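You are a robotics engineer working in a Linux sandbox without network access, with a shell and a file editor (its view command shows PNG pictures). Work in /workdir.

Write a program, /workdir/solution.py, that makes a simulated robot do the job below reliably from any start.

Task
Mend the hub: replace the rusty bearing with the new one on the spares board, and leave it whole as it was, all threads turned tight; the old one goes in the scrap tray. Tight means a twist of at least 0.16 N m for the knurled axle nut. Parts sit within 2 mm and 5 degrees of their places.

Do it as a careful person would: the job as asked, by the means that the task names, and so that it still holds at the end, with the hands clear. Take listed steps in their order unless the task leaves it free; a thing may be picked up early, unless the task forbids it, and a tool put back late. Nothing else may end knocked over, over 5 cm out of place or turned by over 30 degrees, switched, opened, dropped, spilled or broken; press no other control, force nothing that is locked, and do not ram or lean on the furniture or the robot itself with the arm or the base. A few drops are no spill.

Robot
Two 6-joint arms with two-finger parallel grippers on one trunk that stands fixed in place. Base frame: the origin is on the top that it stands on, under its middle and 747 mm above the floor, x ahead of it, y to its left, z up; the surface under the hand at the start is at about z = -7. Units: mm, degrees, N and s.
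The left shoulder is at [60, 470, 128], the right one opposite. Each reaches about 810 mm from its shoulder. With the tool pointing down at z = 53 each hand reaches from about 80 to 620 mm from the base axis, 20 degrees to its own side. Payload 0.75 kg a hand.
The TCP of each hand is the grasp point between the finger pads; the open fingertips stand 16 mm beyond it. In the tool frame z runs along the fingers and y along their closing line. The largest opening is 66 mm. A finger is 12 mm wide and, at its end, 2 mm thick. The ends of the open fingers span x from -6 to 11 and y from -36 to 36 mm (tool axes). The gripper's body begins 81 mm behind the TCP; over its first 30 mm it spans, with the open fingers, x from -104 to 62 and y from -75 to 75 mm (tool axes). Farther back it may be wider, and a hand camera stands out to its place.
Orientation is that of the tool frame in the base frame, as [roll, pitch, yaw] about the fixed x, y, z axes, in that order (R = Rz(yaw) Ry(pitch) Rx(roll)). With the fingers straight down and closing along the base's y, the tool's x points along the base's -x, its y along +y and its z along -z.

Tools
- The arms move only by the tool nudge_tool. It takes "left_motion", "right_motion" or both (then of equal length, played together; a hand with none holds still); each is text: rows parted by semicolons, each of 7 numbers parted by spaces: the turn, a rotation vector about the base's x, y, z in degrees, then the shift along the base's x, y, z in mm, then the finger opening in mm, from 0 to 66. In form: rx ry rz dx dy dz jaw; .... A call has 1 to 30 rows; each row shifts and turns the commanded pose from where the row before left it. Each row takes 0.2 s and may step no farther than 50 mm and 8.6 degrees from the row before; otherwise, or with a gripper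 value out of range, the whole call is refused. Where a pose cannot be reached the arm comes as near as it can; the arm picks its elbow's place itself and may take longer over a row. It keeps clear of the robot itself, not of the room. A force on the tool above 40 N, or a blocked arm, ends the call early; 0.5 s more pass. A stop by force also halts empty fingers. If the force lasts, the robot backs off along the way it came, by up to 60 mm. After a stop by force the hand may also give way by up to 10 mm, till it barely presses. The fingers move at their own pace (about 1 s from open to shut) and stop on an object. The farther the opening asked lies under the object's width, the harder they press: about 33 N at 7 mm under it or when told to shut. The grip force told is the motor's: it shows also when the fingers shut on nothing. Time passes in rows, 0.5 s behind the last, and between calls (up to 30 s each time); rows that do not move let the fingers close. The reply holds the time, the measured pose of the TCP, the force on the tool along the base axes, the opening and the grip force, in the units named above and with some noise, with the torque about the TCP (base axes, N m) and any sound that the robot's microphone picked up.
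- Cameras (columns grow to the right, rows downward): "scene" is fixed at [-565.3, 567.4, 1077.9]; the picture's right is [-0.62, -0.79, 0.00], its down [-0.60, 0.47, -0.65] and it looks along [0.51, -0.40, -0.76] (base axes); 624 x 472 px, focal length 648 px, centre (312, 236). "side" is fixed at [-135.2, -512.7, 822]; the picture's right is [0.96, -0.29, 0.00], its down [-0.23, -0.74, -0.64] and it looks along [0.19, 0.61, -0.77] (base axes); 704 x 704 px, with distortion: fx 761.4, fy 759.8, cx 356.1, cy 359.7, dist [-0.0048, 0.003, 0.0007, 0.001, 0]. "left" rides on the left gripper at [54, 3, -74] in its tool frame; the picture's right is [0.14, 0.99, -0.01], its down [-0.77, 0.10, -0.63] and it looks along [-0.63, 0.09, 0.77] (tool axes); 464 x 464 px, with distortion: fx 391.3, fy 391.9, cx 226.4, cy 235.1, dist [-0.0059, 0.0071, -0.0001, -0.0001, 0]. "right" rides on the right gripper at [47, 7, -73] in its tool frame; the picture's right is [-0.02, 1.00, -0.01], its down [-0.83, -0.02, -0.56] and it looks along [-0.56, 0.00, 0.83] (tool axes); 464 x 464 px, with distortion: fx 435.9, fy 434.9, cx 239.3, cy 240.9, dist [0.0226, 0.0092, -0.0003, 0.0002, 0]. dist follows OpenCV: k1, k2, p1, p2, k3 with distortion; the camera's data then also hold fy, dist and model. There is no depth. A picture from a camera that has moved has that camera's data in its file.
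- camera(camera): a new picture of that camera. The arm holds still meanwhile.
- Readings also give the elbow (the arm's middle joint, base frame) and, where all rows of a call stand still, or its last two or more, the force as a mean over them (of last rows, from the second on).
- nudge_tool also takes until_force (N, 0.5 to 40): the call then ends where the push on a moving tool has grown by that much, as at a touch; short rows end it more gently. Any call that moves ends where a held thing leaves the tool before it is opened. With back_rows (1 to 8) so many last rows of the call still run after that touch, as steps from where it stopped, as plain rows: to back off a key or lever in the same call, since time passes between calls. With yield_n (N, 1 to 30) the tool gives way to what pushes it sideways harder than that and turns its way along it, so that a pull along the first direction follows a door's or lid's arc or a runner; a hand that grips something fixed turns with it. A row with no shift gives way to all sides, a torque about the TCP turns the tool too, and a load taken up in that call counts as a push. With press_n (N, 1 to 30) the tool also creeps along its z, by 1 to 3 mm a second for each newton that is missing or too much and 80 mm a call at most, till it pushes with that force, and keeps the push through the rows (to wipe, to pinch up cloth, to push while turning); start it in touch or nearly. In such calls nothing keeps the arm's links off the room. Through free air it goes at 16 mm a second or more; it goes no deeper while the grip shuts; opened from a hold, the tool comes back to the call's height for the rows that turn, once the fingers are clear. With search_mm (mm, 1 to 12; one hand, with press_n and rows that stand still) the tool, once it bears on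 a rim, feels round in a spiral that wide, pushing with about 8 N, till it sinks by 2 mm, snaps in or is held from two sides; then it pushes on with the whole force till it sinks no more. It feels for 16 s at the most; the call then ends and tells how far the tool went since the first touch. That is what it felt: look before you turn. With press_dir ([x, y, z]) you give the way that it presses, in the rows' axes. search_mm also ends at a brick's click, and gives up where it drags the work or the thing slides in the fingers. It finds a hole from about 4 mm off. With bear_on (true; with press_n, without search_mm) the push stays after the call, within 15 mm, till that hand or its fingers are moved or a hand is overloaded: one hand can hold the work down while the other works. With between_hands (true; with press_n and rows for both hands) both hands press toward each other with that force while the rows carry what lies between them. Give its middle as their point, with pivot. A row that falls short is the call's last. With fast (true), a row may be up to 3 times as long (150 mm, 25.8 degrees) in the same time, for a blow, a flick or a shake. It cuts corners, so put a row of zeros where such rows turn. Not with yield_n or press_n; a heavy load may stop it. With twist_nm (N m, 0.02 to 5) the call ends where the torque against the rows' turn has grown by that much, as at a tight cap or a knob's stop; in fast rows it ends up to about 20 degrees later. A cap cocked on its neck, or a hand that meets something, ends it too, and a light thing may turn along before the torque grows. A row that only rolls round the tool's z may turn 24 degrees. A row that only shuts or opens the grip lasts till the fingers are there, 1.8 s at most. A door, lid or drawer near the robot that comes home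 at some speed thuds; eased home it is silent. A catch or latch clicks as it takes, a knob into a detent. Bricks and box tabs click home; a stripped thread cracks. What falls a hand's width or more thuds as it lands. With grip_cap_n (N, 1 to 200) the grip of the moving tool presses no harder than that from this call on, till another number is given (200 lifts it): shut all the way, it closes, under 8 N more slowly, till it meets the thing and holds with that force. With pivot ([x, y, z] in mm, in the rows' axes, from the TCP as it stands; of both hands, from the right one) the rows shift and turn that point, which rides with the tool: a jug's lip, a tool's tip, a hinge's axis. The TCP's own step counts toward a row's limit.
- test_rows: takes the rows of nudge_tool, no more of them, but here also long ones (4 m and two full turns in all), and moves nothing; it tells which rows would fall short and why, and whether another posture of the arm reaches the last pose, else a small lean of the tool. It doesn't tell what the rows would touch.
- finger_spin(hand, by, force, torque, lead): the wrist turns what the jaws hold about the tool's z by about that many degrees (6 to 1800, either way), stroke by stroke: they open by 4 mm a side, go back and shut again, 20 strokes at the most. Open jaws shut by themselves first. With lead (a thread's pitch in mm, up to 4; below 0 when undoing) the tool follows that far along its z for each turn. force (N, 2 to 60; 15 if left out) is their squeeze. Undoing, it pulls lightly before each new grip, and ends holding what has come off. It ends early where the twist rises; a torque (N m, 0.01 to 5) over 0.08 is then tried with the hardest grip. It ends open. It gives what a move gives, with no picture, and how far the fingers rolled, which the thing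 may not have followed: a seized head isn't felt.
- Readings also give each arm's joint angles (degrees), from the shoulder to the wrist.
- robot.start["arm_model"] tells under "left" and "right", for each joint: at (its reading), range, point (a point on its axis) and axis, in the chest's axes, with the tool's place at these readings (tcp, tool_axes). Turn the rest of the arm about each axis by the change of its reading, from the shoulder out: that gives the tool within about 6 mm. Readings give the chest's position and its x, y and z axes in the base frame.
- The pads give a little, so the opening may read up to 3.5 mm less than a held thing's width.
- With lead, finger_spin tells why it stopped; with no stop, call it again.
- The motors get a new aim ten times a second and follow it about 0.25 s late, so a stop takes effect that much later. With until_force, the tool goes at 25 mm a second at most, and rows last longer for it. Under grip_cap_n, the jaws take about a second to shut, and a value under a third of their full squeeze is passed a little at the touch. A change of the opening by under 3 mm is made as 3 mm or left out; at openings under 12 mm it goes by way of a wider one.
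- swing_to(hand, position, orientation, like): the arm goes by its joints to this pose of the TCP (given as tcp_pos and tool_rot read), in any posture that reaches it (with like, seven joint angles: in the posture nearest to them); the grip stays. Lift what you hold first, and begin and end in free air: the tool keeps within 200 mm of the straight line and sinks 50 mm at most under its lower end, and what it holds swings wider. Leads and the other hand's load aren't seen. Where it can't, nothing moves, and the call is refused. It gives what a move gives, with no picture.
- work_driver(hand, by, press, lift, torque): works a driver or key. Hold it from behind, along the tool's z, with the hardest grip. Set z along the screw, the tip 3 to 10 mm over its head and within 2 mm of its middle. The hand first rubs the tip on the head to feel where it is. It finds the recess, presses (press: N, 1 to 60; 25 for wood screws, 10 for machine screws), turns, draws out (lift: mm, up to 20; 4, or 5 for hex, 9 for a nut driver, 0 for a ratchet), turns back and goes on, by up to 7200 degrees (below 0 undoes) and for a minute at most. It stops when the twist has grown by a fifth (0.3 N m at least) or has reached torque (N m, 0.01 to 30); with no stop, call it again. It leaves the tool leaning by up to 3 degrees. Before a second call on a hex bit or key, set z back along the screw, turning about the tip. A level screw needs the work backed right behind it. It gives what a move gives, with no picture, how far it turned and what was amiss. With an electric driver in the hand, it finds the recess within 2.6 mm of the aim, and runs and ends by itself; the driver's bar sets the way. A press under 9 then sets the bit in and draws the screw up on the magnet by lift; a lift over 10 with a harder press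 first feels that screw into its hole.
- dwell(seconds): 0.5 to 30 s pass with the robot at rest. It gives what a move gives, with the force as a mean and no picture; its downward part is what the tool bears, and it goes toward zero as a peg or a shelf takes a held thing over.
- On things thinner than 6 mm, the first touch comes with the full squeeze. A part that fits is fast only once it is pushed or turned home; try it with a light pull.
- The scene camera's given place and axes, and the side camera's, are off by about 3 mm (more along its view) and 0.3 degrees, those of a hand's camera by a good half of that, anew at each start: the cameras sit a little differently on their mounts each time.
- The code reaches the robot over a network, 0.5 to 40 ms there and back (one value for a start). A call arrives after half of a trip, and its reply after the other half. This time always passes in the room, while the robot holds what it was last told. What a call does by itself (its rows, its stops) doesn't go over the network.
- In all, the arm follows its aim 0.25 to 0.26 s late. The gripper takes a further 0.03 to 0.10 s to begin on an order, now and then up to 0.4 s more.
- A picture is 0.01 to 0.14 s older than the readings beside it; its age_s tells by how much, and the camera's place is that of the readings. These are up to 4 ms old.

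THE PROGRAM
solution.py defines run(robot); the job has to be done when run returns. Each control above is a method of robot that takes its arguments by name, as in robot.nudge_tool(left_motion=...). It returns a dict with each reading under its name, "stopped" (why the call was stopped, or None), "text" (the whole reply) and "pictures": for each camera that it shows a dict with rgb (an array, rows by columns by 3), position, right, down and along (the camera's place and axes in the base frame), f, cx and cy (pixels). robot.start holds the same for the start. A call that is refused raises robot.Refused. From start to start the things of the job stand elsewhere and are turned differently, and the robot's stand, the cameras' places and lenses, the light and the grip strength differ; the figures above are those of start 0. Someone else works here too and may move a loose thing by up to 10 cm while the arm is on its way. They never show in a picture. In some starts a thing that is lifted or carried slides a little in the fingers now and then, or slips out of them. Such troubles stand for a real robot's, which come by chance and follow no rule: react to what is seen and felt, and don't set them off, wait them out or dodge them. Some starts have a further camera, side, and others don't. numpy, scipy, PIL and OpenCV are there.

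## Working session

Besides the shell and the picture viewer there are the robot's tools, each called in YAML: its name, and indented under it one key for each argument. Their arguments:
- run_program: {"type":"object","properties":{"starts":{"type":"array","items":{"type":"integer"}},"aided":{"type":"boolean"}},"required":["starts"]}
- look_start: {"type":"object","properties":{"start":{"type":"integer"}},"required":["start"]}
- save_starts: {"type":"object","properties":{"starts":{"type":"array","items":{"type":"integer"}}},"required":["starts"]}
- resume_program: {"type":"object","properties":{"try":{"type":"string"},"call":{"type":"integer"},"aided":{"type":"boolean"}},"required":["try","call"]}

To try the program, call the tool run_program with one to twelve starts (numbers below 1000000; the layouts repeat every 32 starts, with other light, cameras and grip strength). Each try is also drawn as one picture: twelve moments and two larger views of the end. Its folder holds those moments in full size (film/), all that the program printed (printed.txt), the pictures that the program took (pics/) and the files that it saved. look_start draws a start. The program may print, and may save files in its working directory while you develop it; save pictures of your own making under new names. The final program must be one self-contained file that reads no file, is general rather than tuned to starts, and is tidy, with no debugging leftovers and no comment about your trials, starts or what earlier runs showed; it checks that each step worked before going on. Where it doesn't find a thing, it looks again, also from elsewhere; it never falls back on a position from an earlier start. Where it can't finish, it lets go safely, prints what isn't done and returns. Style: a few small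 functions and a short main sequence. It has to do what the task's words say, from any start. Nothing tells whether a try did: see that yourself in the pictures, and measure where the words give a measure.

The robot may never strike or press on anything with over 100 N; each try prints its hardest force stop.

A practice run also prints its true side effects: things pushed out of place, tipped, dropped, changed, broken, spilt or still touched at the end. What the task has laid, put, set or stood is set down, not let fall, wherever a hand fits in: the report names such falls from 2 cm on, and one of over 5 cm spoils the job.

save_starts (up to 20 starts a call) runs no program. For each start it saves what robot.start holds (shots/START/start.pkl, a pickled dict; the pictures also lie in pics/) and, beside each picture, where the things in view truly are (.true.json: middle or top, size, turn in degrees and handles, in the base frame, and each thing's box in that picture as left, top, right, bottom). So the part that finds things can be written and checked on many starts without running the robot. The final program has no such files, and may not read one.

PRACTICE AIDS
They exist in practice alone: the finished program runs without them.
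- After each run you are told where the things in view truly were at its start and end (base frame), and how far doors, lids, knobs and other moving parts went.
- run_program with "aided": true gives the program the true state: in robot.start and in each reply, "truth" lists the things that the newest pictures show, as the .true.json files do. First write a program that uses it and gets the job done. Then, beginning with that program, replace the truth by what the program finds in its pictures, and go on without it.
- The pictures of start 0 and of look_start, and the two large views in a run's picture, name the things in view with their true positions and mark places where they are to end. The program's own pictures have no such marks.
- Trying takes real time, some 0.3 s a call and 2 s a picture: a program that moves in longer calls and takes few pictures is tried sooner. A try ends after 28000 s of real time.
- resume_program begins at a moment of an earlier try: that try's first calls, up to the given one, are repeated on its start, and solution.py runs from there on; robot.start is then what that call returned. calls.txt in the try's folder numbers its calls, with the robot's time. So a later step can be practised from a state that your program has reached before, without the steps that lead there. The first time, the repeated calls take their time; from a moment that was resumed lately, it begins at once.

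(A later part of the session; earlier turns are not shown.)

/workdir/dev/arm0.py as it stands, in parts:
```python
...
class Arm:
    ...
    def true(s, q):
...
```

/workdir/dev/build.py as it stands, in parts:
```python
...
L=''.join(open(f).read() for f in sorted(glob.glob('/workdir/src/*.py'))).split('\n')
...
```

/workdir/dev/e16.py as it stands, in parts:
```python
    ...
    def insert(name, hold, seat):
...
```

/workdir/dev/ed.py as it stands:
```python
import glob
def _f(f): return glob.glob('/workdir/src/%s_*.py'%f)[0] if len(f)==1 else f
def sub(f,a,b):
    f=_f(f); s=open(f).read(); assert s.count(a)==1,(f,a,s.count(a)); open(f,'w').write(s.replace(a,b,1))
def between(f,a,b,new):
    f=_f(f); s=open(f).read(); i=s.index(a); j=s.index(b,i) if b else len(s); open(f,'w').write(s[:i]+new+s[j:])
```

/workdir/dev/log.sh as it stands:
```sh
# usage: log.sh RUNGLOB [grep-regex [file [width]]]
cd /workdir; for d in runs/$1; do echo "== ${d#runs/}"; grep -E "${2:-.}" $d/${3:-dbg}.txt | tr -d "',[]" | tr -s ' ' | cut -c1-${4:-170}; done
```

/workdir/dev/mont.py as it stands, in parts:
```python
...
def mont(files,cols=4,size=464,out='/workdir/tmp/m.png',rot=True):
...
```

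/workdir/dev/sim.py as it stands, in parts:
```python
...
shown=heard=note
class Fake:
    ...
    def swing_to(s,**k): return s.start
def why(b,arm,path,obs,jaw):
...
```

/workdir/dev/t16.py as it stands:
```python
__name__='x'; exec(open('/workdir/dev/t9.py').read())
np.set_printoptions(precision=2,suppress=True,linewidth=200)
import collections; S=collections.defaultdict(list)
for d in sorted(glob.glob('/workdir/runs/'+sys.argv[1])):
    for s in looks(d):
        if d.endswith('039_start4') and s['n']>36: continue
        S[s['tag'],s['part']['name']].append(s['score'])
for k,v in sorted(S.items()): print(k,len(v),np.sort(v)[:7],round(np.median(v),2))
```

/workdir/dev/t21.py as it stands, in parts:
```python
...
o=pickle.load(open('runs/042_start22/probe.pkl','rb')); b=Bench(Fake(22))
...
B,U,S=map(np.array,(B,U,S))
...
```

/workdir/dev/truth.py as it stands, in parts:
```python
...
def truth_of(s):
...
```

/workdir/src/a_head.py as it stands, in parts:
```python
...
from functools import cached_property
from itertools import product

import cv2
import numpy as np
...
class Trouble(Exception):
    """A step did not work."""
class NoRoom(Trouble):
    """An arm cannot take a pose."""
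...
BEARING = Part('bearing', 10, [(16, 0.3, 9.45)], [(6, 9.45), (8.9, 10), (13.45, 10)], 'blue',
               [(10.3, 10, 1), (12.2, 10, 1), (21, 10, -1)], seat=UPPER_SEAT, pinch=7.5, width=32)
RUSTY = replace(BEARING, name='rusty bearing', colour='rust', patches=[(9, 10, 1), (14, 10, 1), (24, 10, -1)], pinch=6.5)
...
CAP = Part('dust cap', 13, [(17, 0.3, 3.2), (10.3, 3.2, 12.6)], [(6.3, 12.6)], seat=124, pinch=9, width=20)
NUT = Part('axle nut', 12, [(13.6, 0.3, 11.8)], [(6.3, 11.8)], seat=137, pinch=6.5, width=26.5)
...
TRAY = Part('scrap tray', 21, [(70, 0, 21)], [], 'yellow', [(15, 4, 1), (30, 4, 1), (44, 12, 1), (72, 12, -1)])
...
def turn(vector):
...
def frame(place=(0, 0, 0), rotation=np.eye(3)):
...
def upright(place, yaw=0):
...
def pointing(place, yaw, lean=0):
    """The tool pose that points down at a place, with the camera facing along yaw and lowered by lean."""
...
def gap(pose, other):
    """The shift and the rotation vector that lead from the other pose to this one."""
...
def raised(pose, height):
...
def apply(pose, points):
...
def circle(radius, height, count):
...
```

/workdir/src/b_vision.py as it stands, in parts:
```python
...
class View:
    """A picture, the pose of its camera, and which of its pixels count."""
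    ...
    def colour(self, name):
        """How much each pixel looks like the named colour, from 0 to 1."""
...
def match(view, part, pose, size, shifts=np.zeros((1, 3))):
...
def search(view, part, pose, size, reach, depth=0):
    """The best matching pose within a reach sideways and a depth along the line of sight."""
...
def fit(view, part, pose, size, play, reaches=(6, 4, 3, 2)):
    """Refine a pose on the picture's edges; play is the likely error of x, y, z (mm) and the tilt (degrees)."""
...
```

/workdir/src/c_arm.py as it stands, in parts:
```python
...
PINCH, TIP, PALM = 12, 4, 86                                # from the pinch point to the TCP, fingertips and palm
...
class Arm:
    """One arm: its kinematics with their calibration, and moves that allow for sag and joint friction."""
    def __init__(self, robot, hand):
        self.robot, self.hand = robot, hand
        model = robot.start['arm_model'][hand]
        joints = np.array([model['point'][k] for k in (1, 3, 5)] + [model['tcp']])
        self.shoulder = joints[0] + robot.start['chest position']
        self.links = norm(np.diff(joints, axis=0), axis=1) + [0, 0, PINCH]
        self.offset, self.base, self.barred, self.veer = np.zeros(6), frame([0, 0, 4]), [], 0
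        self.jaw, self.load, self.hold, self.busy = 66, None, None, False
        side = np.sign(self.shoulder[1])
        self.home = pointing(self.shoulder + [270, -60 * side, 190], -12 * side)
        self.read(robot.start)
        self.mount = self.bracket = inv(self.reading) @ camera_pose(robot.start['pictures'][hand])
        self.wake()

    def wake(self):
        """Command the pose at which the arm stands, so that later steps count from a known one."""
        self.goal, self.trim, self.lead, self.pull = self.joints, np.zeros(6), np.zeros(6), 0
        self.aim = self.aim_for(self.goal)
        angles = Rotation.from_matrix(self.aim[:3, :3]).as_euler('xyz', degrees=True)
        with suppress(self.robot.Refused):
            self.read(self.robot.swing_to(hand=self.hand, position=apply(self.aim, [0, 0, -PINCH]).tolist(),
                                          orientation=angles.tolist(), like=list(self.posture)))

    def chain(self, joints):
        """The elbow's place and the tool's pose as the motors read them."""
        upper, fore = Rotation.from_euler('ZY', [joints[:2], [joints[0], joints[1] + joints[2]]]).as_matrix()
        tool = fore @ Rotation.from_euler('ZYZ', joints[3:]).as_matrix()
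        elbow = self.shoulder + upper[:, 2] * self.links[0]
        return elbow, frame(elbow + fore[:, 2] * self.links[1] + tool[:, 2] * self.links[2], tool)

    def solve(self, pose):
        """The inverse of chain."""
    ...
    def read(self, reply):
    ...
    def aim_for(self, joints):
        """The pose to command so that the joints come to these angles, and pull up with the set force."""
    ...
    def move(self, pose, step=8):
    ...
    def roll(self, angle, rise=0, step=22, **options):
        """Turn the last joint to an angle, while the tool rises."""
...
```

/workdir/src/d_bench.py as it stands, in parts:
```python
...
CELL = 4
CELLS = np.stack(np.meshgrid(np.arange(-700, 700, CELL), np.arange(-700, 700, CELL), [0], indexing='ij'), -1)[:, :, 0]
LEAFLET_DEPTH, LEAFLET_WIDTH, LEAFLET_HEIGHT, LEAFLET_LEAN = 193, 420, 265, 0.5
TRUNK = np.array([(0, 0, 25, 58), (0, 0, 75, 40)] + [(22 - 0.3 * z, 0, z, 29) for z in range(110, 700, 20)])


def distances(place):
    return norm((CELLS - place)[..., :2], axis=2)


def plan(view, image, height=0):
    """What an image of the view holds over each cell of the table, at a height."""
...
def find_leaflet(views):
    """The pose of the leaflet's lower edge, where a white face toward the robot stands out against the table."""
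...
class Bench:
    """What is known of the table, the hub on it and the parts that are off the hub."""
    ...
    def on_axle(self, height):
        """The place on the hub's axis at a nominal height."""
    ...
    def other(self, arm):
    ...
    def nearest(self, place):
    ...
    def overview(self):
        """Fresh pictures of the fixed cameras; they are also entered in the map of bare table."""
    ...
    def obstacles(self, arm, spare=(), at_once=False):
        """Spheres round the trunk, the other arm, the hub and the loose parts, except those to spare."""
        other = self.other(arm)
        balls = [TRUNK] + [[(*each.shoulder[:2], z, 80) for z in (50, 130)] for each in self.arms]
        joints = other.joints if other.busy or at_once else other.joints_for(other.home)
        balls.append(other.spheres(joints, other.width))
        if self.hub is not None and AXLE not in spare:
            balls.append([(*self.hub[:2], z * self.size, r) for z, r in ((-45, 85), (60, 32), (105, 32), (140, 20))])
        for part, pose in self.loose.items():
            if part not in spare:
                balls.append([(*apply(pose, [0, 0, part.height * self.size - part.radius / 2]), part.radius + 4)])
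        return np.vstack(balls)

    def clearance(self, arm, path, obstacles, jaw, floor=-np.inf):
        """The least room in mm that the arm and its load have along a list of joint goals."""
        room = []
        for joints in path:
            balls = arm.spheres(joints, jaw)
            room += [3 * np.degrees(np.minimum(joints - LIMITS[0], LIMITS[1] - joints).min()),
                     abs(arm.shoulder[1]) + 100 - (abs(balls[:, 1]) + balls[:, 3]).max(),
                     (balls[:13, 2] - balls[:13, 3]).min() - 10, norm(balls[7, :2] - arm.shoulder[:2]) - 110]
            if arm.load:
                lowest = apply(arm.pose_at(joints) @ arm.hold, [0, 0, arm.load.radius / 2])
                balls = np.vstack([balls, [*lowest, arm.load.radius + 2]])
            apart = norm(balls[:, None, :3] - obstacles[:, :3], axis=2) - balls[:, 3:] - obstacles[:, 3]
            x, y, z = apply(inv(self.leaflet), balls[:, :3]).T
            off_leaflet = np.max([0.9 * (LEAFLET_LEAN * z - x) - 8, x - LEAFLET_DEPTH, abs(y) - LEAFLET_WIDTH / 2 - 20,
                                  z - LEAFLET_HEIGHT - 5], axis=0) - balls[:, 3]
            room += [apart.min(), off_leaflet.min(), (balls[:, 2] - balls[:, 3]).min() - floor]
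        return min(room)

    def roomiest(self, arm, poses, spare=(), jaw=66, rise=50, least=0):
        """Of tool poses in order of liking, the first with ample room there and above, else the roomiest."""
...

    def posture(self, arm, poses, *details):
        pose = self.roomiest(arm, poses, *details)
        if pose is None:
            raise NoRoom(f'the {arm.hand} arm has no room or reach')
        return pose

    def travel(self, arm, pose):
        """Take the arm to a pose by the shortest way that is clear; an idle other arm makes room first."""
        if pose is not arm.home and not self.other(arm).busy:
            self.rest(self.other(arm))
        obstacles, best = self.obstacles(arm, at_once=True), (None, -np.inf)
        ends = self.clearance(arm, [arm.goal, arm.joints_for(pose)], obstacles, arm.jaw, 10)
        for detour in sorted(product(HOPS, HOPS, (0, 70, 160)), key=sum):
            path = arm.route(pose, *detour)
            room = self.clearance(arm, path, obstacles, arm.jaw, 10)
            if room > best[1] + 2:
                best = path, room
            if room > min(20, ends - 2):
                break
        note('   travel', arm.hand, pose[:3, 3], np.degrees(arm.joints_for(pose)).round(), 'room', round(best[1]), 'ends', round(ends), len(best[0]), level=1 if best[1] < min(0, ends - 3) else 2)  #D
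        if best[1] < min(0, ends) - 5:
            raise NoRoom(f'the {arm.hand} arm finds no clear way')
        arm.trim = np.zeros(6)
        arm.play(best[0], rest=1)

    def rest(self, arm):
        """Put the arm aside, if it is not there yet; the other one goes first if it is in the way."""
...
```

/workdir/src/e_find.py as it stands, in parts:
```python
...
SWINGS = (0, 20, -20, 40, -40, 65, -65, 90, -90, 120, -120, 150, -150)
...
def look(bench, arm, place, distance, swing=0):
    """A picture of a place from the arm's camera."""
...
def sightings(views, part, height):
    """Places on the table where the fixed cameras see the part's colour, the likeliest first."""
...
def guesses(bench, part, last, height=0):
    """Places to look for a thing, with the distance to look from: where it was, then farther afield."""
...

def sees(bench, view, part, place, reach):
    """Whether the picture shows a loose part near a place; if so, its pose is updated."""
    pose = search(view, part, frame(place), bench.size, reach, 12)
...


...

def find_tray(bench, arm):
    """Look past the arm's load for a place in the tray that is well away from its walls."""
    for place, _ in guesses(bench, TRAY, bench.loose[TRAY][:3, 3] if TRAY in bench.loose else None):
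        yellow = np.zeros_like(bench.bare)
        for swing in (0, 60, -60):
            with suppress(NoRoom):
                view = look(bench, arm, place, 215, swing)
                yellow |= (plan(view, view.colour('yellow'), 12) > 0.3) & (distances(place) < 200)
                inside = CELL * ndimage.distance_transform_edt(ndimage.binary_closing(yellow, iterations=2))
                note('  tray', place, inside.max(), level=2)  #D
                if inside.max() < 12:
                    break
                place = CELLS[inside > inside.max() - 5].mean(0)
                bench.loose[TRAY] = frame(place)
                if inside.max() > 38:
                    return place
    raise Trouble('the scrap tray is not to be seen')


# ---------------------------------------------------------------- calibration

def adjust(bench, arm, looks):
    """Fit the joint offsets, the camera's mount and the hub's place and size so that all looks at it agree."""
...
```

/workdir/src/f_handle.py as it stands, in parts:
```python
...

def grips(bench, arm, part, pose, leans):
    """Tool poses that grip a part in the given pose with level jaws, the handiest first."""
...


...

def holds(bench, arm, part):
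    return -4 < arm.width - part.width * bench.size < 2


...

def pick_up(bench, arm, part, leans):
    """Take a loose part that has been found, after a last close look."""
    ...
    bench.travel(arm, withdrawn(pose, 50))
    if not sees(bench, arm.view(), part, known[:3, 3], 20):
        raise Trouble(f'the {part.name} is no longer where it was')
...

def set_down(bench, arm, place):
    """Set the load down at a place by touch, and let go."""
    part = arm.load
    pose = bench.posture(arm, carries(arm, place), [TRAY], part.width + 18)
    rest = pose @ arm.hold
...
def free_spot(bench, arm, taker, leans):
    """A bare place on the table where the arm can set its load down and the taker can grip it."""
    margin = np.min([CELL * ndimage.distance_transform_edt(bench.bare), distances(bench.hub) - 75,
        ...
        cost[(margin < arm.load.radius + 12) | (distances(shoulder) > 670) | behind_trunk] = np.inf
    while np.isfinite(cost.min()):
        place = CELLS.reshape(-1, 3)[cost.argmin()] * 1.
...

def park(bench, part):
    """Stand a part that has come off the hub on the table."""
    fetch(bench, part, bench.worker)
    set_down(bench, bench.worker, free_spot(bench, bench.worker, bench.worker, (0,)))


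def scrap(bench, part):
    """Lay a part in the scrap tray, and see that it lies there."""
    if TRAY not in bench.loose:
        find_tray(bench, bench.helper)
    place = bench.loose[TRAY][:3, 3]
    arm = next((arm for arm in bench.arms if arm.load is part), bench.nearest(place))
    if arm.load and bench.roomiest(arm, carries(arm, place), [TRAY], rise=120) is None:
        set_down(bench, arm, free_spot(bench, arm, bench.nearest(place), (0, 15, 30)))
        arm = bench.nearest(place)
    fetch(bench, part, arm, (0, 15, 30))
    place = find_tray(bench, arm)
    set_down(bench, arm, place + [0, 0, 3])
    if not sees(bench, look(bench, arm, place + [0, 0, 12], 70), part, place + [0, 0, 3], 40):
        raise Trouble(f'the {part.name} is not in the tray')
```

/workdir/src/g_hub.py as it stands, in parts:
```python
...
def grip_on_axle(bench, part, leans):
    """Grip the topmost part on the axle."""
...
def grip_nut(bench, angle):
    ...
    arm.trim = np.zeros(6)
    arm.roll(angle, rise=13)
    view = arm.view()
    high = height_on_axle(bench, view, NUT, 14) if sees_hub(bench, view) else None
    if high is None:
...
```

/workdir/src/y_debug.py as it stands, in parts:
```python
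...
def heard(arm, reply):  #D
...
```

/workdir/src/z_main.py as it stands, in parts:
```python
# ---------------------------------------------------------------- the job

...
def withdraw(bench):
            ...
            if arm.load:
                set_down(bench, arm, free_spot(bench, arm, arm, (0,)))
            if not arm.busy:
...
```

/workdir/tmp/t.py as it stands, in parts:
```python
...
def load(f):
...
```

```bash
cd /workdir && cat > dev/t22.py <<'E'
exec(open('/workdir/dev/t21.py').read().split('def rooms')[0])
from scipy.optimize import differential_evolution
H0=B[:,5:].copy(); H0[:,:,:2]-=S[:,None,:2]; D=(U-S)/306
def box(H,lo,hi): 
    q=np.maximum(np.array(lo)-H[...,:3],H[...,:3]-hi); return norm(np.maximum(q,0),axis=2)+np.minimum(q.max(2),0)
def rooms(p):
    H=H0; r=H[...,3]+np.r_[p[9],p[9],p[9],p[10],p[10],p[11],p[12],p[12],[0]*8]
    q=H[...,:3]-[0,0,128]; t=np.clip((q*D[:,None]).sum(2),0,300)
    return np.stack([box(H,[-p[0],-p[1],-50],[p[2],p[1],p[3]]), box(H,[-p[4],-p[5],-50],[p[5],p[5],p[6]]), norm(q-t[...,None]*D[:,None],axis=2)-p[7], norm(q,axis=2)-p[8]],2)-r[...,None]
def loss(p):
    r=rooms(p).min((1,2)); return np.log1p(np.exp(np.clip(np.where(bad,r,-r)/3,-30,30))).sum()
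s=differential_evolution(loss,[(100,260),(60,150),(60,150),(0,60),(60,220),(30,100),(40,130),(10,70),(20,90)]+[(-12,12)]*4,maxiter=70,popsize=8,seed=1,polish=True); p=s.x
R=rooms(p); r=R.min((1,2)); print(p.round(),round(s.fun),'bad',np.percentile(r[bad],[50,90,97,100]),'ok',np.percentile(r[~bad],[0,1,3,10]),'lost',(r[~bad]<r[bad].max()).sum())
print(np.bincount(R[bad].min(1).argmin(1)),np.bincount(R[bad].min(2).argmin(1)))
for k in np.argsort(-np.where(bad,r,-99))[:8]: print(o[k][0][0],np.degrees(o[k][1]).round(),round(r[k]),*np.unravel_index(R[k].argmin(),R[k].shape),H0[k,-1,:3].round())
E
time python3 dev/t22.py
```

```text
[129. 136.  62.  15.  91.  99.  88.  35.  26.  -8.   4. -12.  -0.] 102 bad [-15.7   0.4   4.   13.6] ok [-19.7  -5.9   0.1  10.5] lost 85
[ 14 161   8] [ 0  0  0  9  7  1  0 11 14 18 25 15 26 18 29 10]
r [168.  -8. 136. -30.  71. 165.] 14 14 1 [-112.  103.   65.]
r [ 160.  -19.  139.  -20.   72. -134.] 10 10 1 [-110.   92.   63.]
r [ 95. -40. 147.  12.  61.  15.] 6 14 1 [-23. 122.  67.]
r [ 76.  -4. 137.  15.  72. 132.] 6 14 1 [-42. 112.  55.]
r [ 117.  -29.  141.   -3.   64. -129.] 6 10 1 [-80. 140.  74.]
r [ 66.  -2. 141.  19.  60. -52.] 4 14 0 [ 21. 146.   8.]
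l [-97. -26. 140.   0.  66. -68.] 4 10 1 [ -30. -165.   74.]
r [  33.  -13.  145.    0.   48. -149.] 4 9 1 [129. 110.  19.]
real	0m22.796s
user	0m21.861s
sys	0m1.893s
```

```bash
cd /workdir && cat > dev/t23.py <<'E'
exec(open('/workdir/dev/t22.py').read().split('def rooms')[0])
w=norm(B[:,7,:2]-S[:,:2],axis=1)
for hx,hy,hz,sr,ww in ((99,99,88,0,110),(99,102,90,70,110),(99,102,90,80,110),(96,102,92,80,110),(99,104,92,85,110),(102,104,92,85,110)):
    r=np.minimum((box(H0,[-220,-hy,-50],[hx,hy,hz])-H0[...,3]).min(1),w-ww); r=np.minimum(r,(norm(H0[...,:3]-[0,0,128],axis=2)-sr-H0[...,3]).min(1))
    print(hx,hy,hz,sr,np.sort(r[bad])[-8:],(r[~bad]<0).sum())
for k in np.argsort(-np.where(bad,r,-99))[:4]: print(o[k][0][0],np.degrees(o[k][1]).round(),round(r[k]),H0[k,-1,:3].round())
E
python3 dev/t23.py; python3 dev/t16.py '040_*'; bash dev/log.sh '040_start[15]*' 'tray' all 90 | head -40
```

```text
('axle', 'axle nut') 112 [0.11 0.58 0.58 0.6  0.61 0.61 0.62] 0.69
('axle', 'dust cap') 5 [0.64 0.68 0.77 0.8  0.8 ] 0.77
('axle', 'hub shell') 5 [0.72 0.72 0.73 0.73 0.74] 0.73
('axle', 'new bearing') 5 [0.77 0.79 0.79 0.81 0.82] 0.79
('axle', 'spacer tube') 4 [0.67 0.71 0.73 0.73] 0.72
('cal', 'hub shell') 240 [0.54 0.55 0.55 0.56 0.56 0.57 0.57] 0.68
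('hand', 'axle nut') 20 [0.51 0.54 0.56 0.57 0.58 0.61 0.61] 0.63
('hand', 'dust cap') 30 [0.6  0.63 0.66 0.67 0.67 0.68 0.69] 0.74
('hand', 'hub shell') 21 [0.84 0.86 0.87 0.87 0.87 0.89 0.89] 0.9
('hand', 'new bearing') 19 [0.75 0.78 0.82 0.84 0.84 0.85 0.85] 0.88
('hand', 'rusty bearing') 29 [0.57 0.61 0.65 0.68 0.68 0.7  0.7 ] 0.75
('hand', 'spacer tube') 21 [0.62 0.63 0.64 0.67 0.71 0.72 0.73] 0.77
('hub', 'axle') 45 [0.51 0.54 0.55 0.55 0.56 0.58 0.58] 0.66
('hub', 'hub shell') 235 [0.17 0.18 0.22 0.22 0.23 0.23 0.24] 0.61
('loose', 'axle nut') 10 [0.61 0.62 0.66 0.68 0.73 0.73 0.75] 0.73
('loose', 'dust cap') 10 [0.71 0.79 0.79 0.8  0.8  0.82 0.84] 0.81
('loose', 'hub shell') 8 [0.74 0.75 0.75 0.76 0.78 0.78 0.79] 0.77
('loose', 'new bearing') 25 [0.71 0.75 0.85 0.85 0.86 0.87 0.88] 0.92
('loose', 'rusty bearing') 59 [0.   0.04 0.04 0.06 0.07 0.08 0.08] 0.53
('loose', 'spacer tube') 8 [0.77 0.78 0.8  0.82 0.83 0.83 0.84] 0.82
== 040_start10
332/467 tray 60. 265. 0. 21.540659228538015
334/472 tray 97.78 247.56 0. 25.612496949731394
336/477 tray 87.37 234.53 0. 28.284271247461902
338/478 tray 60. 265. 0. 21.540659228538015
340/483 tray 96.62 247.38 0. 28.284271247461902
342/488 tray 86.57 235.43 0. 28.844410203711913
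347/501 tray 65. 270. 0. 12.649110640673518
349/506 tray 104.4 261.6 0. 29.120439557122072
351/511 tray 83.38 235.38 0. 29.120439557122072
353/514 tray 105. 240. 0. 5.656854249492381
355/517 tray 15. 280. 0. 32.2490309931942
357/521 tray 65.09 246.55 0. 34.17601498127012
359/527 tray 71.71 242.57 0. 36.87817782917155
361/529 tray 10. 260. 0. 32.2490309931942
363/534 tray 49.56 255.33 0. 35.77708763999664
365/539 tray 54. 250.89 0. 36.87817782917155
367/542 tray 140. 260. 0. 8.0
370/551 tray 10. 390. 0. 8.0
373/560 tray 10. 130. 0. 0.0
375/567 tray 140. 390. 0. 0.0
377/571 tray 140. 130. 0. 0.0
379/574 tray 270. 260. 0. 0.0
381/577 tray 270. 390. 0. 0.0
383/581 tray 270. 130. 0. 0.0
385/584 tray 10. 0. 0. 0.0
387/587 tray 140. 0. 0. 0.0
389/589 tray 270. 0. 0. 0.0
391/593 tray 10. -130. 0. 0.0
393/596 tray 140. -130. 0. 0.0
395/598 tray 270. -130. 0. 0.0
397/602 tray 10. -260. 0. 0.0
399/604 tray 140. -260. 0. 0.0
401/608 tray 270. -260. 0. 0.0
403/612 tray 10. -390. 0. 0.0
405/615 tray 140. -390. 0. 0.0
407/617 tray 270. -390. 0. 0.0
407/617 TROUBLE the scrap tray is not to be seen | remove:1357 scrap:1003 find_tray:784
416/630 tray 58.36 249.09 0. 5.656854249492381
418/632 tray 58.36 249.09 0. 5.656854249492381Traceback (most recent call last):
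  File "/workdir/dev/t23.py", line 1, in <module>
    exec(open('/workdir/dev/t22.py').read().split('def rooms')[0])
    ~~~~^^^^^^^^^^^^^^^^^^^^^^^^^^^^^^^^^^^^^^^^^^^^^^^^^^^^^^^^^^
  File "<string>", line 1
    exec(open('/workdir/dev/t21.py').read().split('
                                                  ^
SyntaxError: unterminated string literal (detected at line 1)
```

```bash
cd /workdir && sed -i "1s/.*/exec(open('\/workdir\/dev\/t22.py').read().split('def rooms(p)')[0])/" dev/t23.py && python3 dev/t23.py; cat > dev/t24.py <<'E'
__name__='x'; exec(open('/workdir/dev/t9.py').read())
ims=[]
for d,ks in (('040_start10',(46,47,48,57,58)),('040_start5',(45,46,47,49,50))):
    fs=[f for f in sorted(glob.glob('runs/'+d+'/pics/*.png'),key=lambda f:int(os.path.basename(f).split('_')[0])) if '/000_' not in f]
    for k in ks:
        v=View(load(fs[k]),np.eye(4)); im=v.rgb[:,:,::-1].astype(np.uint8).copy(); im[cv2.Canny((v.colour('yellow')>.3).astype(np.uint8)*255,50,100)>0]=(255,0,255); ims.append(im)
mont(ims,5,260,rot=False)
E
python3 dev/t24.py; cp tmp/m.png tmp/m1.png; python3 dev/ov.py '040_*' 'tag=="hub" and score<.3 or tag=="axle" and score<.3' 7 190
```

```text
99 99 88 0 [ 5.5  5.7  5.9  6.5  7.5  8.6  9.5 13.5] 46
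99 102 90 70 [ 2.2  2.7  3.1  3.5  4.5  4.6  5.6 10.5] 61
99 102 90 80 [ 2.2  2.7  2.8  3.1  4.5  4.6  5.6 10.5] 68
96 102 92 80 [2.8 3.3 3.6 4.5 4.6 5.6 6.  9.8] 68
99 104 92 85 [-0.3  0.2  0.4  0.6  2.5  3.5  3.6  8.5] 82
102 104 92 85 [-0.4 -0.4 -0.3  0.2  1.   2.5  3.6  8.5] 84
r [ 92. -11. 143.  -0.  48. 122.] 9 [-19. 141.  19.]
l [ -72.  -11.  143.    0.   48. -116.] 4 [  69. -176.   19.]
l [-108.   -4.  139.   10.   57.   25.] 3 [ -33. -128.   18.]
l [ -1. -12. 146. -13.  34. 109.] 1 [173. -23.  12.]
14
```

View /workdir/tmp/m1.png

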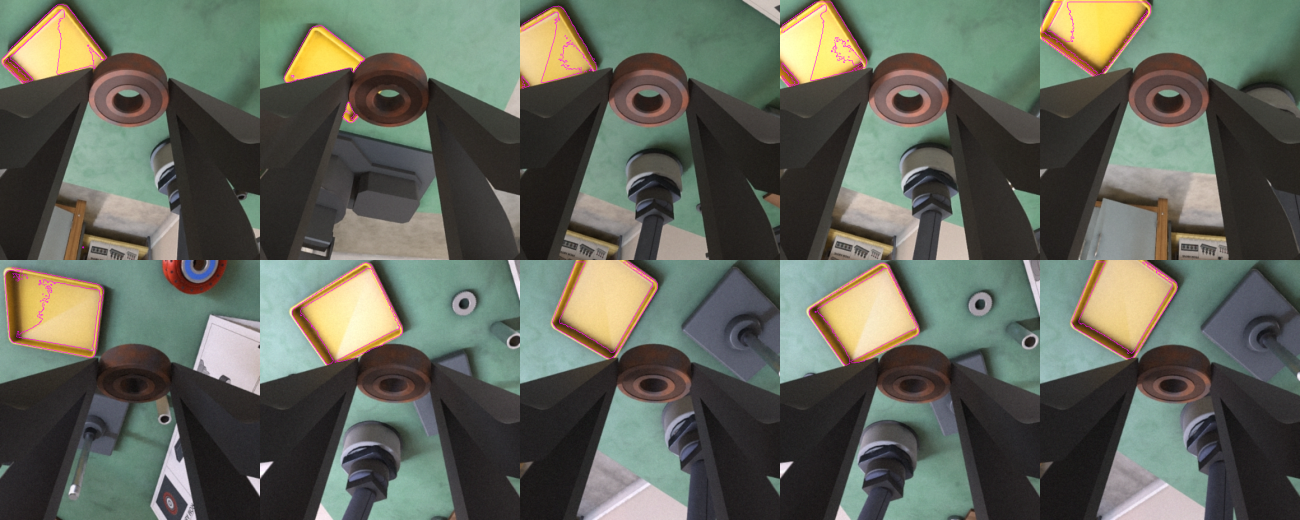

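View /workdir/tmp/m.png

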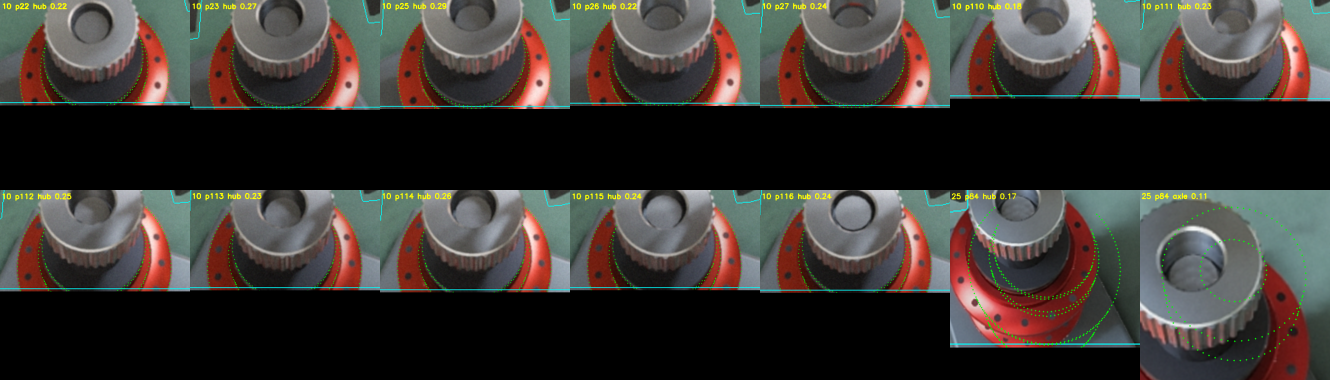

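```bash
cd /workdir && cp -r src tmp/src_040 && cat > tmp/e6.py <<'E'
import sys; sys.path.insert(0,'dev')
from ed import *
# anchoring
between('c','    def wake(self):','    def chain(','''    def wake(self):
        """Start afresh from where the arm stands."""
        self.goal, self.trim, self.lead, self.pull = self.joints, np.zeros(6), np.zeros(6), 0
        self.anchor()

    def anchor(self):
        """Command the present goal outright, because the sum of many relative steps drifts."""
        aim = self.aim_for(self.goal)
        angles = Rotation.from_matrix(aim[:3, :3]).as_euler('xyz', degrees=True)
        with suppress(self.robot.Refused):
            self.read(self.robot.swing_to(hand=self.hand, position=apply(aim, [0, 0, -PINCH]).tolist(),
                                          orientation=angles.tolist(), like=list(self.posture)))
            self.aim = aim
            heard(self, self.reply)  #D
        if self.aim is not aim: note('  ! anchor refused')  #D

''')
sub('c',"""['pictures'][hand])
        self.wake()""","""['pictures'][hand])
        self.aim = self.reading
        self.wake()""")
sub('d',"""        arm.trim = np.zeros(6)
        arm.play(best[0], rest=1)""","""        arm.trim = np.zeros(6)
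        arm.play(best[0])
        arm.anchor()""")
sub('g',"""    arm.roll(angle, rise=13)
""","""    arm.roll(angle, rise=13)
    arm.anchor()
""")
# the arms' bases
sub('d',"""def distances(place):""","""def outside(points, middle, half_sizes):
    \"\"\"How far points lie outside a box.\"\"\"
    return norm(np.maximum(abs(points - middle) - half_sizes, 0), axis=1)


def distances(place):""")
sub('d',"""        balls = [TRUNK] + [[(*each.shoulder[:2], z, 80) for z in (50, 130)] for each in self.arms]""",
"""        balls = [TRUNK] + [[(*each.shoulder, 82)] for each in self.arms]""")
sub('d',"""TRUNK = np""","""PLINTH_MIDDLE, PLINTH_HALF = np.array([-60, 0, -128]), (160, 105, 93)      # of an arm, from its shoulder
TRUNK = np""")
sub('d',"""            apart = norm(balls""","""            room += [(outside(balls[:, :3], each.shoulder + PLINTH_MIDDLE, PLINTH_HALF) - balls[:, 3]).min()
                     for each in self.arms]
            apart = norm(balls""")
# tray
between('e','def find_tray','# ------','''def find_tray(bench, arm):
    """Look past the arm's load for a place in the tray that is well away from its walls."""
    for place, _ in guesses(bench, TRAY, bench.loose[TRAY][:3, 3] if TRAY in bench.loose else None):
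        yellow = np.zeros_like(bench.bare)
        for swing in (0, 60, -60):
            with suppress(NoRoom):
                view = look(bench, arm, place, 200, swing)
                yellow |= (plan(view, view.colour('yellow'), 15) > 0.3) & (distances(place) < 200)
                blobs = cv2.findContours(yellow.astype(np.uint8), cv2.RETR_EXTERNAL, cv2.CHAIN_APPROX_NONE)[0]
                hulls = sorted(map(cv2.convexHull, blobs), key=cv2.contourArea)[-1:]
                inside = CELL * ndimage.distance_transform_edt(cv2.fillPoly(np.zeros(yellow.shape), hulls, 1))
                note('  tray', place, inside.max(), level=2)  #D
                if inside.max() < 12:
                    break
                place = CELLS[inside > inside.max() - 5].mean(0)
                if inside.max() > 38:
                    bench.loose[TRAY] = frame(place)
                    return place
    raise Trouble('the scrap tray is not to be seen')


''')
# attitudes
between('e','def sees(bench','def find_tray','''def spot_loose(bench, view, part, pose, reach):
    """How well, and in what pose, the picture shows a loose part that lies about as in the given pose."""
    level = pose[2, 2] > 0.99
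    pose = search(view, part, pose, bench.size, reach, 12 if reach < 50 else 24)
    pose = fit(view, part, pose, bench.size, (5, 5, 5, 0.3 if level else 10))
    lowest = apply(pose, circle(part.radius * bench.size, 0, 12))[:, 2].min()
    x, y, _ = apply(inv(bench.leaflet), pose[:3, 3])
    possible = -12 < lowest < 45 and (x < 0 or abs(y) > LEAFLET_WIDTH / 2)
    return possible * (match(view, part, pose, bench.size)[0] - (0 if level else 0.04)), pose


def tipped(bench, part, place, tilt, count):
    """Poses of a part that stands at a place and has tipped to one side or another."""
    middle = frame([0, 0, part.height * bench.size / 2])
    rise = np.sin(np.radians(tilt)) ** 2 * (part.radius - part.height / 2) * bench.size
    return [upright(place + [0, 0, rise], yaw) @ middle @ frame(rotation=turn([0, np.radians(tilt), 0])) @ inv(middle)
            for yaw in np.arange(count) * 360 / count]


def sees(bench, view, part, pose, reach):
    """Whether the picture shows a loose part near a pose, or tipped over there; if so, its pose is updated."""
    def best(poses, reach):
        return max((spot_loose(bench, view, part, each, reach) for each in poses), key=itemgetter(0))

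    found = [best([pose, frame(pose[:3, 3] * [1, 1, 0])], reach)]
    found.append(best(tipped(bench, part, found[0][1][:3, 3], 25, 6), 8))
    if max(score for score, _ in found) < 0.62:
        found.append(best(tipped(bench, part, pose[:3, 3] * [1, 1, 0], 90, 18), reach))
    score, pose = max(found, key=itemgetter(0))
    shown(view, part, pose, bench.size, 'loose', scores=np.round([f[0] for f in found], 2))  #D
    if score > 0.52:
        bench.loose[part] = pose
    return score > 0.52


def find(bench, part):
    """Look for a loose part with the camera of the nearer arm."""
    last = bench.loose[part][:3, 3] if part in bench.loose else None
    for place, distance in guesses(bench, part, last, 4):
        with suppress(NoRoom):
            view = look(bench, bench.nearest(place), place + [0, 0, part.height], distance)
            if sees(bench, view, part, frame(place), 0.45 * (distance + 100)):
                return
    raise Trouble(f'the {part.name} is not to be seen')


''')
sub('a',"from itertools import product\n","from itertools import product\nfrom operator import itemgetter\n")
sub('f',"part, known[:3, 3], 20)","part, known, 30)")
sub('f',"part, place + [0, 0, 3], 40)","part, frame(place + [0, 0, 3]), 40)")
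between('f','def grips','def holds','''LEANS = (30, 15, 45, 0, -20, -45)       # between the fingers and the axis of a part that is only to be moved


def grips(bench, arm, part, pose, leans):
    """Tool poses that grip a part in the given pose with fairly level jaws, the handiest first."""
    heading = arm.heading(pose[:3, 3])
    poses = (pose @ pointing([0, 0, part.pinch * bench.size], heading + swing, lean)
             for lean in leans for swing in range(-180, 180, 15))
    return sorted((each for each in poses if abs(each[2, 1]) < 0.45 and each[2, 2] < -0.55),
                  key=lambda each: norm(gap(each, pointing(pose[:3, 3], heading, leans[0]))[3:]) + 10 * abs(each[2, 1]))


def carries(arm, place, tilts=(0,)):
    """Tool poses that hold the load at a place, upright or at one of some tilts, the handiest first."""
    held = inv(arm.hold)
    held = upright([0, 0, 0], np.degrees(np.arctan2(held[0, 1], held[1, 1]))) @ held
    for tilt, swing in product(np.radians(tilts), SWINGS):
        tilted = frame([0, 0, arm.load.radius * abs(np.sin(tilt))], turn([0, -tilt, 0]))
        yield upright(place, arm.heading(place) + swing) @ tilted @ held


def placings(arm, place):
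    """Tool poses that set the load down at a place; a bearing may touch down with its edge."""
    return carries(arm, place, (0, 15, -15, 30, -30) if arm.load.height == BEARING.height else (0,))


''')
sub('f',"bench.posture(arm, carries(arm, place), [TRAY], part.width + 18)","bench.posture(arm, placings(arm, place), [TRAY], part.width + 18)")
between('f','    while np.isfinite(cost.min()):','def park','''    best = None, 0
    while np.isfinite(cost.min()) and best[1] < 14:
        place = CELLS.reshape(-1, 3)[cost.argmin()] * 1.
        options = (arm, list(placings(arm, place))), (taker, grips(bench, taker, arm.load, frame(place), leans))
        for room in (2, 8, 14):
            if room > best[1] and all(bench.fits(*each, (), arm.load.width + 18, 50, room) for each in options):
                best = place, room
        cost[distances(place) < 20] = np.inf
    return best[0]


def put_aside(bench, arm, taker, leans=(0,)):
    """Stand the arm's load on the table where the taker can grip it, if possible at one of the leans."""
    for each in (leans, LEANS):
        place = free_spot(bench, arm, taker, each)
        if place is not None:
            return set_down(bench, arm, place)
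    raise NoRoom(f'there is no free place for the {arm.load.name}')


def fetch(bench, part, taker, leans=(0,)):
    """Get a loose part into the taker's fingers at one of the leans, by way of the table as often as need be."""
    for _ in range(4):
        holder = next((arm for arm in bench.arms if arm.load is part), None)
        if holder is taker and -taker.hold[2, 2] > np.cos(np.radians(max(leans) + 18)):
            return
        if holder:
            put_aside(bench, holder, taker, leans)
        else:
            find(bench, part)
        ways = [(arm, each) for arm, each in ((taker, leans), (taker, LEANS), (bench.other(taker), LEANS))
                if bench.fits(arm, grips(bench, arm, part, bench.loose[part], each), [part, TRAY], part.width + 18)]
        pick_up(bench, part, *(ways + [(taker, leans)])[0])
    raise Trouble(f'the {part.name} does not come into the {taker.hand} hand')


''')
sub('f',"def pick_up(bench, arm, part, leans):","def pick_up(bench, part, arm, leans):")
sub('f','''where the arm can set its load down and the taker can grip it."""''','''where the arm can set its load down and the taker can grip it, or None."""''')
between('f','def park','    place = find_tray(bench, arm)','''def park(bench, part):
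    """Stand a part that has come off the hub on the table."""
    fetch(bench, part, bench.worker, (0, *LEANS))
    put_aside(bench, bench.worker, bench.worker)


def scrap(bench, part):
    """Lay a part in the scrap tray, and see that it lies there."""
    if TRAY not in bench.loose:
        find_tray(bench, bench.helper)
    place = bench.loose[TRAY][:3, 3]
    arm = next((arm for arm in bench.arms if arm.load is part and bench.fits(arm, placings(arm, place), [TRAY], 66, 120, 12)),
               bench.nearest(place))
    fetch(bench, part, arm, (0, *LEANS))
''')
sub('d',"""    def posture(self""","""    def fits(self, arm, poses, *details):
        return self.roomiest(arm, poses, *details) is not None

    def posture(self""")
sub('z',"set_down(bench, arm, free_spot(bench, arm, arm, (0,)))","put_aside(bench, arm, arm)")
E
python3 tmp/e6.py && python3 dev/build.py && cat > dev/t25.py <<'E'
# whole job offline, geometry only.  usage: t25.py STARTS [seed to move the spare]
exec(open('/workdir/dev/sim.py').read()); exec('\n'.join(l for l in open('/workdir/src/z_main.py').read().split('\n') if not l.endswith('#D')))
def play(self,path,rest=0,**k):
    path=list(path)
    if path: self.goal=self.joints=path[-1]
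    return True
Arm.play=play; Arm.anchor=lambda s:0; Arm.relax=lambda s:0; real_view=Arm.view
def creep(s,pose,stride=1,force=4):
    f=sys._getframe(1).f_code.co_name; left=12 if f=='set_down' and stride==1 else 0; s.move(raised(pose,left)); return left
Arm.creep=creep
def note(*a,**k):
    if 'travel' in a[0] and a[5]<0 and LOG is not None:
        LOG.append('%d/%d'%(a[5],a[7])); L=sys._getframe(1).f_locals
        if os.environ.get('WHY'): why(L['self'],L['arm'],[L['arm'].goal]+L['best'][0],L['obstacles'],L['arm'].jaw)
    if a[0]==' set': LOG.append('%s%s(%d,%d)'%(sys._getframe(1).f_locals['arm'].hand[0].upper(),a[1][:3],*a[2][:2]))
holds=sees=sees_hub=lambda *a:True; check_load=twist_out=enter=press_home=screw_down=lambda *a:None; height_on_axle=lambda *a:0; spot_hub=lambda b,*a:b.hub
def find_hub(b): look(b,b.worker,b.on_axle(148),50)
def find_tray(b,arm): look(b,arm,b.loose[TRAY][:3,3],200); return b.loose[TRAY][:3,3]
def unscrew(b): grip_on_axle(b,NUT,(0,)); b.worker.roll(-160,30)
start_nut=slide_on
def grip(s,j): s.jaw=j; s.width=29*b.size if j==15 else max(j,30); s.force=20
Arm.grip=grip
UP=(1,6,10,12,13,15,17,18,19,20,22,23,26,27,30)
for n in eval(sys.argv[1]):
    t0=time.time(); LOG=None; Arm.view=real_view; b=Bench(Fake(n)); v=b.overview(); T=truth_of(n); b.leaflet=find_leaflet(2*v+[a.view() for a in b.arms]); Arm.view=lambda *a,**k:None
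    b.hub=np.r_[T['axle stand']['centre'][:2],0]; b.size=T['axle stand']['size'][2]/148; b.worker=b.nearest(b.hub); b.helper=b.other(b.worker)
    import json
    sp=[t['centre'] for f in glob.glob('/workdir/shots/%d/pics/*.true.json'%n) for t in (lambda j:j if isinstance(j,list) else j['things'])(json.load(open(f))) if t['name']=='bearing' and t['centre'][2]<30]
    sp=sp[0] if sp else T['spares board']['centre']
    b.loose={TRAY:frame(np.r_[(T['scrap tray'].get('centre') or T['scrap tray']['top'])[:2],0]),BEARING:frame(np.r_[sp[:2],4])}
    colour_match=lambda v,p,*a:[(p is RUSTY)==(n in UP)]
    for a in b.arms: b.rest(a)
    LOG=[]; steps=[(remove,NUT),(remove,CAP),(inspect_bearings,),(mount,CAP),(mount,NUT)]
    try:
        while steps: steps[:1]=steps[0][0](b,*steps[0][1:]) or []
    except Trouble as e:
        import traceback; LOG.append('FAIL %s %s'%(e,[f.name for f in traceback.extract_tb(sys.exc_info()[2])[1:]]))
    print(n,b.hub[:2].astype(int),*LOG,'%.0fs'%(time.time()-t0),flush=True)
E
(OMP_NUM_THREADS=1 python3 dev/t25.py 'range(0,32,2)' > tmp/o1.txt 2>&1 & OMP_NUM_THREADS=1 python3 dev/t25.py 'range(1,32,2)' > tmp/o2.txt 2>&1; wait); sort -n tmp/o1.txt tmp/o2.txt | cut -c1-260
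```

```text
                                                                                        ^^^^^
                               ~^^^^^^^^^^^^^^
                           ~~~~~~~~~~~^^^^^^^^^^^^^^^^^
    b.loose={TRAY:frame(np.r_[(T['scrap tray'].get('centre') or T['scrap tray']['top'])[:2],0]),BEARING:frame(np.r_[sp[:2],4])}
    hold_shell(bench)
    note(' helper holds', arm.width, gap(arm.pose, frame(seen - bench.hub) @ pose)[:3], truth('stand'))  #D
    while steps: steps[:1]=steps[0][0](b,*steps[0][1:]) or []
    ~~~~~~~~~~^^^^^^^
  File "/workdir/dev/t25.py", line 30, in <module>
  File "/workdir/dev/t25.py", line 35, in <module>
  File "/workdir/src/g_hub.py", line 49, in hold_shell
  File "/workdir/src/g_hub.py", line 82, in take_off
  File "<string>", line 53, in remove
0 [124 -10] Raxl(200,-119) Rdus(123,-147) Rhub(223,-208) Rspa(48,-156) Rrus(147,124) -17/-17 Lrus(30,246) 3s
KeyError: 'scrap tray'
NameError: name 'truth' is not defined. Did you mean: 'touch'?
Traceback (most recent call last):
Traceback (most recent call last):
```

```bash
cd /workdir && cat dev/truth.py; python3 - <<'E'
s=open('dev/t25.py').read()
s=s.replace("start_nut=slide_on","start_nut=slide_on; truth=lambda *a:0")
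i=s.index("    import json"); j=s.index("    colour_match=lambda")
s=s[:i]+"""    colour_match=real_cm
    for part in (TRAY,BEARING): b.loose[part]=frame((sightings(v,part,4)+[np.array([100,250*np.sign(T['spares board']['centre'][1])*(-1 if part is TRAY else 1),0]) if 'spares board' in T else [100,-250,0]])[0])
"""+s[j:]
s=s.replace("UP=(","real_cm=colour_match\nUP=(").replace("print(n,b.hub[:2].astype(int),","print(n,b.hub[:2].astype(int),sp,").replace("    LOG=[];","    sp=b.loose[BEARING][:2,3].astype(int); LOG=[];")
open('dev/t25.py','w').write(s)
E
cat > dev/all25.sh <<'E'
cd /workdir; (OMP_NUM_THREADS=1 python3 dev/t25.py 'range(0,32,2)' $1 > tmp/o1.txt 2>&1 & OMP_NUM_THREADS=1 python3 dev/t25.py 'range(1,32,2)' $1 > tmp/o2.txt 2>&1; wait); sort -s -n tmp/o1.txt tmp/o2.txt | tr -d "'" | tr -s ' ' | sed -E 's/ [LR](axl|dus|hub|spa)\([^)]*\)//g' | cut -c1-230
E
bash dev/all25.sh
```

```text
import json,glob,numpy as np
def truth_of(s):
    T={}
    for f in sorted(glob.glob('/workdir/shots/%d/pics/*.true.json'%s)):
        d=json.load(open(f))
        for t in (d if isinstance(d,list) else d.get('things',[])):
            if 'size' in t and 'centre' in t:
                n=t['name']
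                if n=='bearing' and t['centre'][2]<35: n='spare'
                T.setdefault(n,t)
    return T
if __name__=='__main__':
  for s in range(32):
    T=truth_of(s)
    g=lambda n:(np.round(T[n]['centre']).astype(int).tolist()[:2]+[int(T[n].get('yaw',0))]) if n in T else None
    print(s,len(glob.glob('shots/%d/pics/*side.png'%s)),'L',g('hub leaflet'),np.round(T['hub leaflet']['size']).astype(int).tolist(),'H',g('axle stand'),'T',g('scrap tray'),'B',g('spare'),[(n[-5:],g(n),np.round(T[n]['size']).astype(int).tolist()) for n in T if not any(k in n for k in ('hub','axle','tray','spare','bearing','cap','spacer'))])
0 [124 -10] [ 30 -230] Rrus(147,124) -17/-17 Lrus(40,255) 4s
1 [188 82] [ 80 -270] -16/-16 Lrus(160,250) Lnew(-15,163) 4s
2 [ 181 -166] [ 185 -320] -3/-2 -16/-16 Rrus(85,135) 3s
3 [148 -17] [ 120 -270] -3/-2 -14/-14 Rrus(85,250) 4s
4 [ 128 -162] [ 155 -340] -19/-19 Rrus(115,160) Rnew(324,-308) 4s
5 [147 40] [ 10 -275] -18/-18 Lrus(85,204) Rnew(232,-67) 4s
6 [178 -79] [ 210 -325] -12/-12 Rrus(129,199) 3s
7 [118 0] [ 80 -285] -17/-17 Lrus(30,215) Rnew(108,116) 5s
8 [159 177] [ -5 330] -18/-18 Lrus(64,-154) Lnew(232,291) 4s
9 [167 61] [ 40 -290] -18/-18 Lrus(105,260) Rnew(156,-76) 3s
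10 [208 -99] [ 170 -295] Rrus(168,31) -18/-18 Lrus(59,264) 4s
11 [ 178 -152] [ 205 -360] -15/-15 Rrus(200,170) 3s
12 [ 205 -134] [100 260] -3/-2 -16/-16 Rrus(0,-209) Rnew(192,-272) 3s
13 [132 46] [ 210 -230] -18/-18 Lrus(144,214) Lnew(276,175) 3s
14 [121 -66] [ 210 -280] Rrus(172,60) -16/-16 Lrus(249,235) 3s
15 [158 18] [ 175 -185] -18/-18 Lrus(210,220) Lnew(347,180) 3s
16 [ 156 -104] [ 95 -250] -17/-17 Rrus(195,199) 3s
17 [ 69 -148] [ 190 -375] -12/-12 Rrus(199,144) Rnew(259,-232) 3s
18 [142 -26] [ 90 -345] -11/-11 Rrus(165,180) Rnew(272,-71) 3s
19 [ 150 -143] [ 260 -285] -10/-10 Rrus(50,175) 3s
20 [166 -60] [ 120 -245] Rrus(151,75) -16/-16 Lrus(169,240) 3s
21 [200 -38] [ 180 -330] -16/-16 Rrus(200,150) 3s
22 [139 -29] [ 110 -200] Rrus(240,63) -13/-13 Lrus(14,294) 4s
23 [180 53] [ 80 -235] -17/-17 Lrus(125,205) Lnew(-7,168) 4s
24 [ 68 -141] [ 225 -225] Rrus(167,31) -17/-17 Lrus(134,260) 3s
25 [171 -46] [ 75 325] -17/-17 Rrus(19,-194) Lnew(148,87) 4s
26 [236 90] [ 210 -290] -19/-19 Lrus(160,249) Rnew(168,-27) 3s
27 [191 0] [ 215 -195] -16/-16 Lrus(79,220) Lnew(132,108) 3s
28 [144 60] [ 190 -240] -18/-18 Lrus(124,280) Lnew(152,-76) 4s
29 [171 -84] [ 110 -305] -6/-6 -16/-16 Rrus(155,79) Rnew(103,-227) 4s
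30 [104 110] [ 105 -240] -19/-19 Lrus(145,269) Lnew(272,128) 4s
31 [ 169 -123] [ 235 -380] -16/-16 Rrus(74,174) 3s
```

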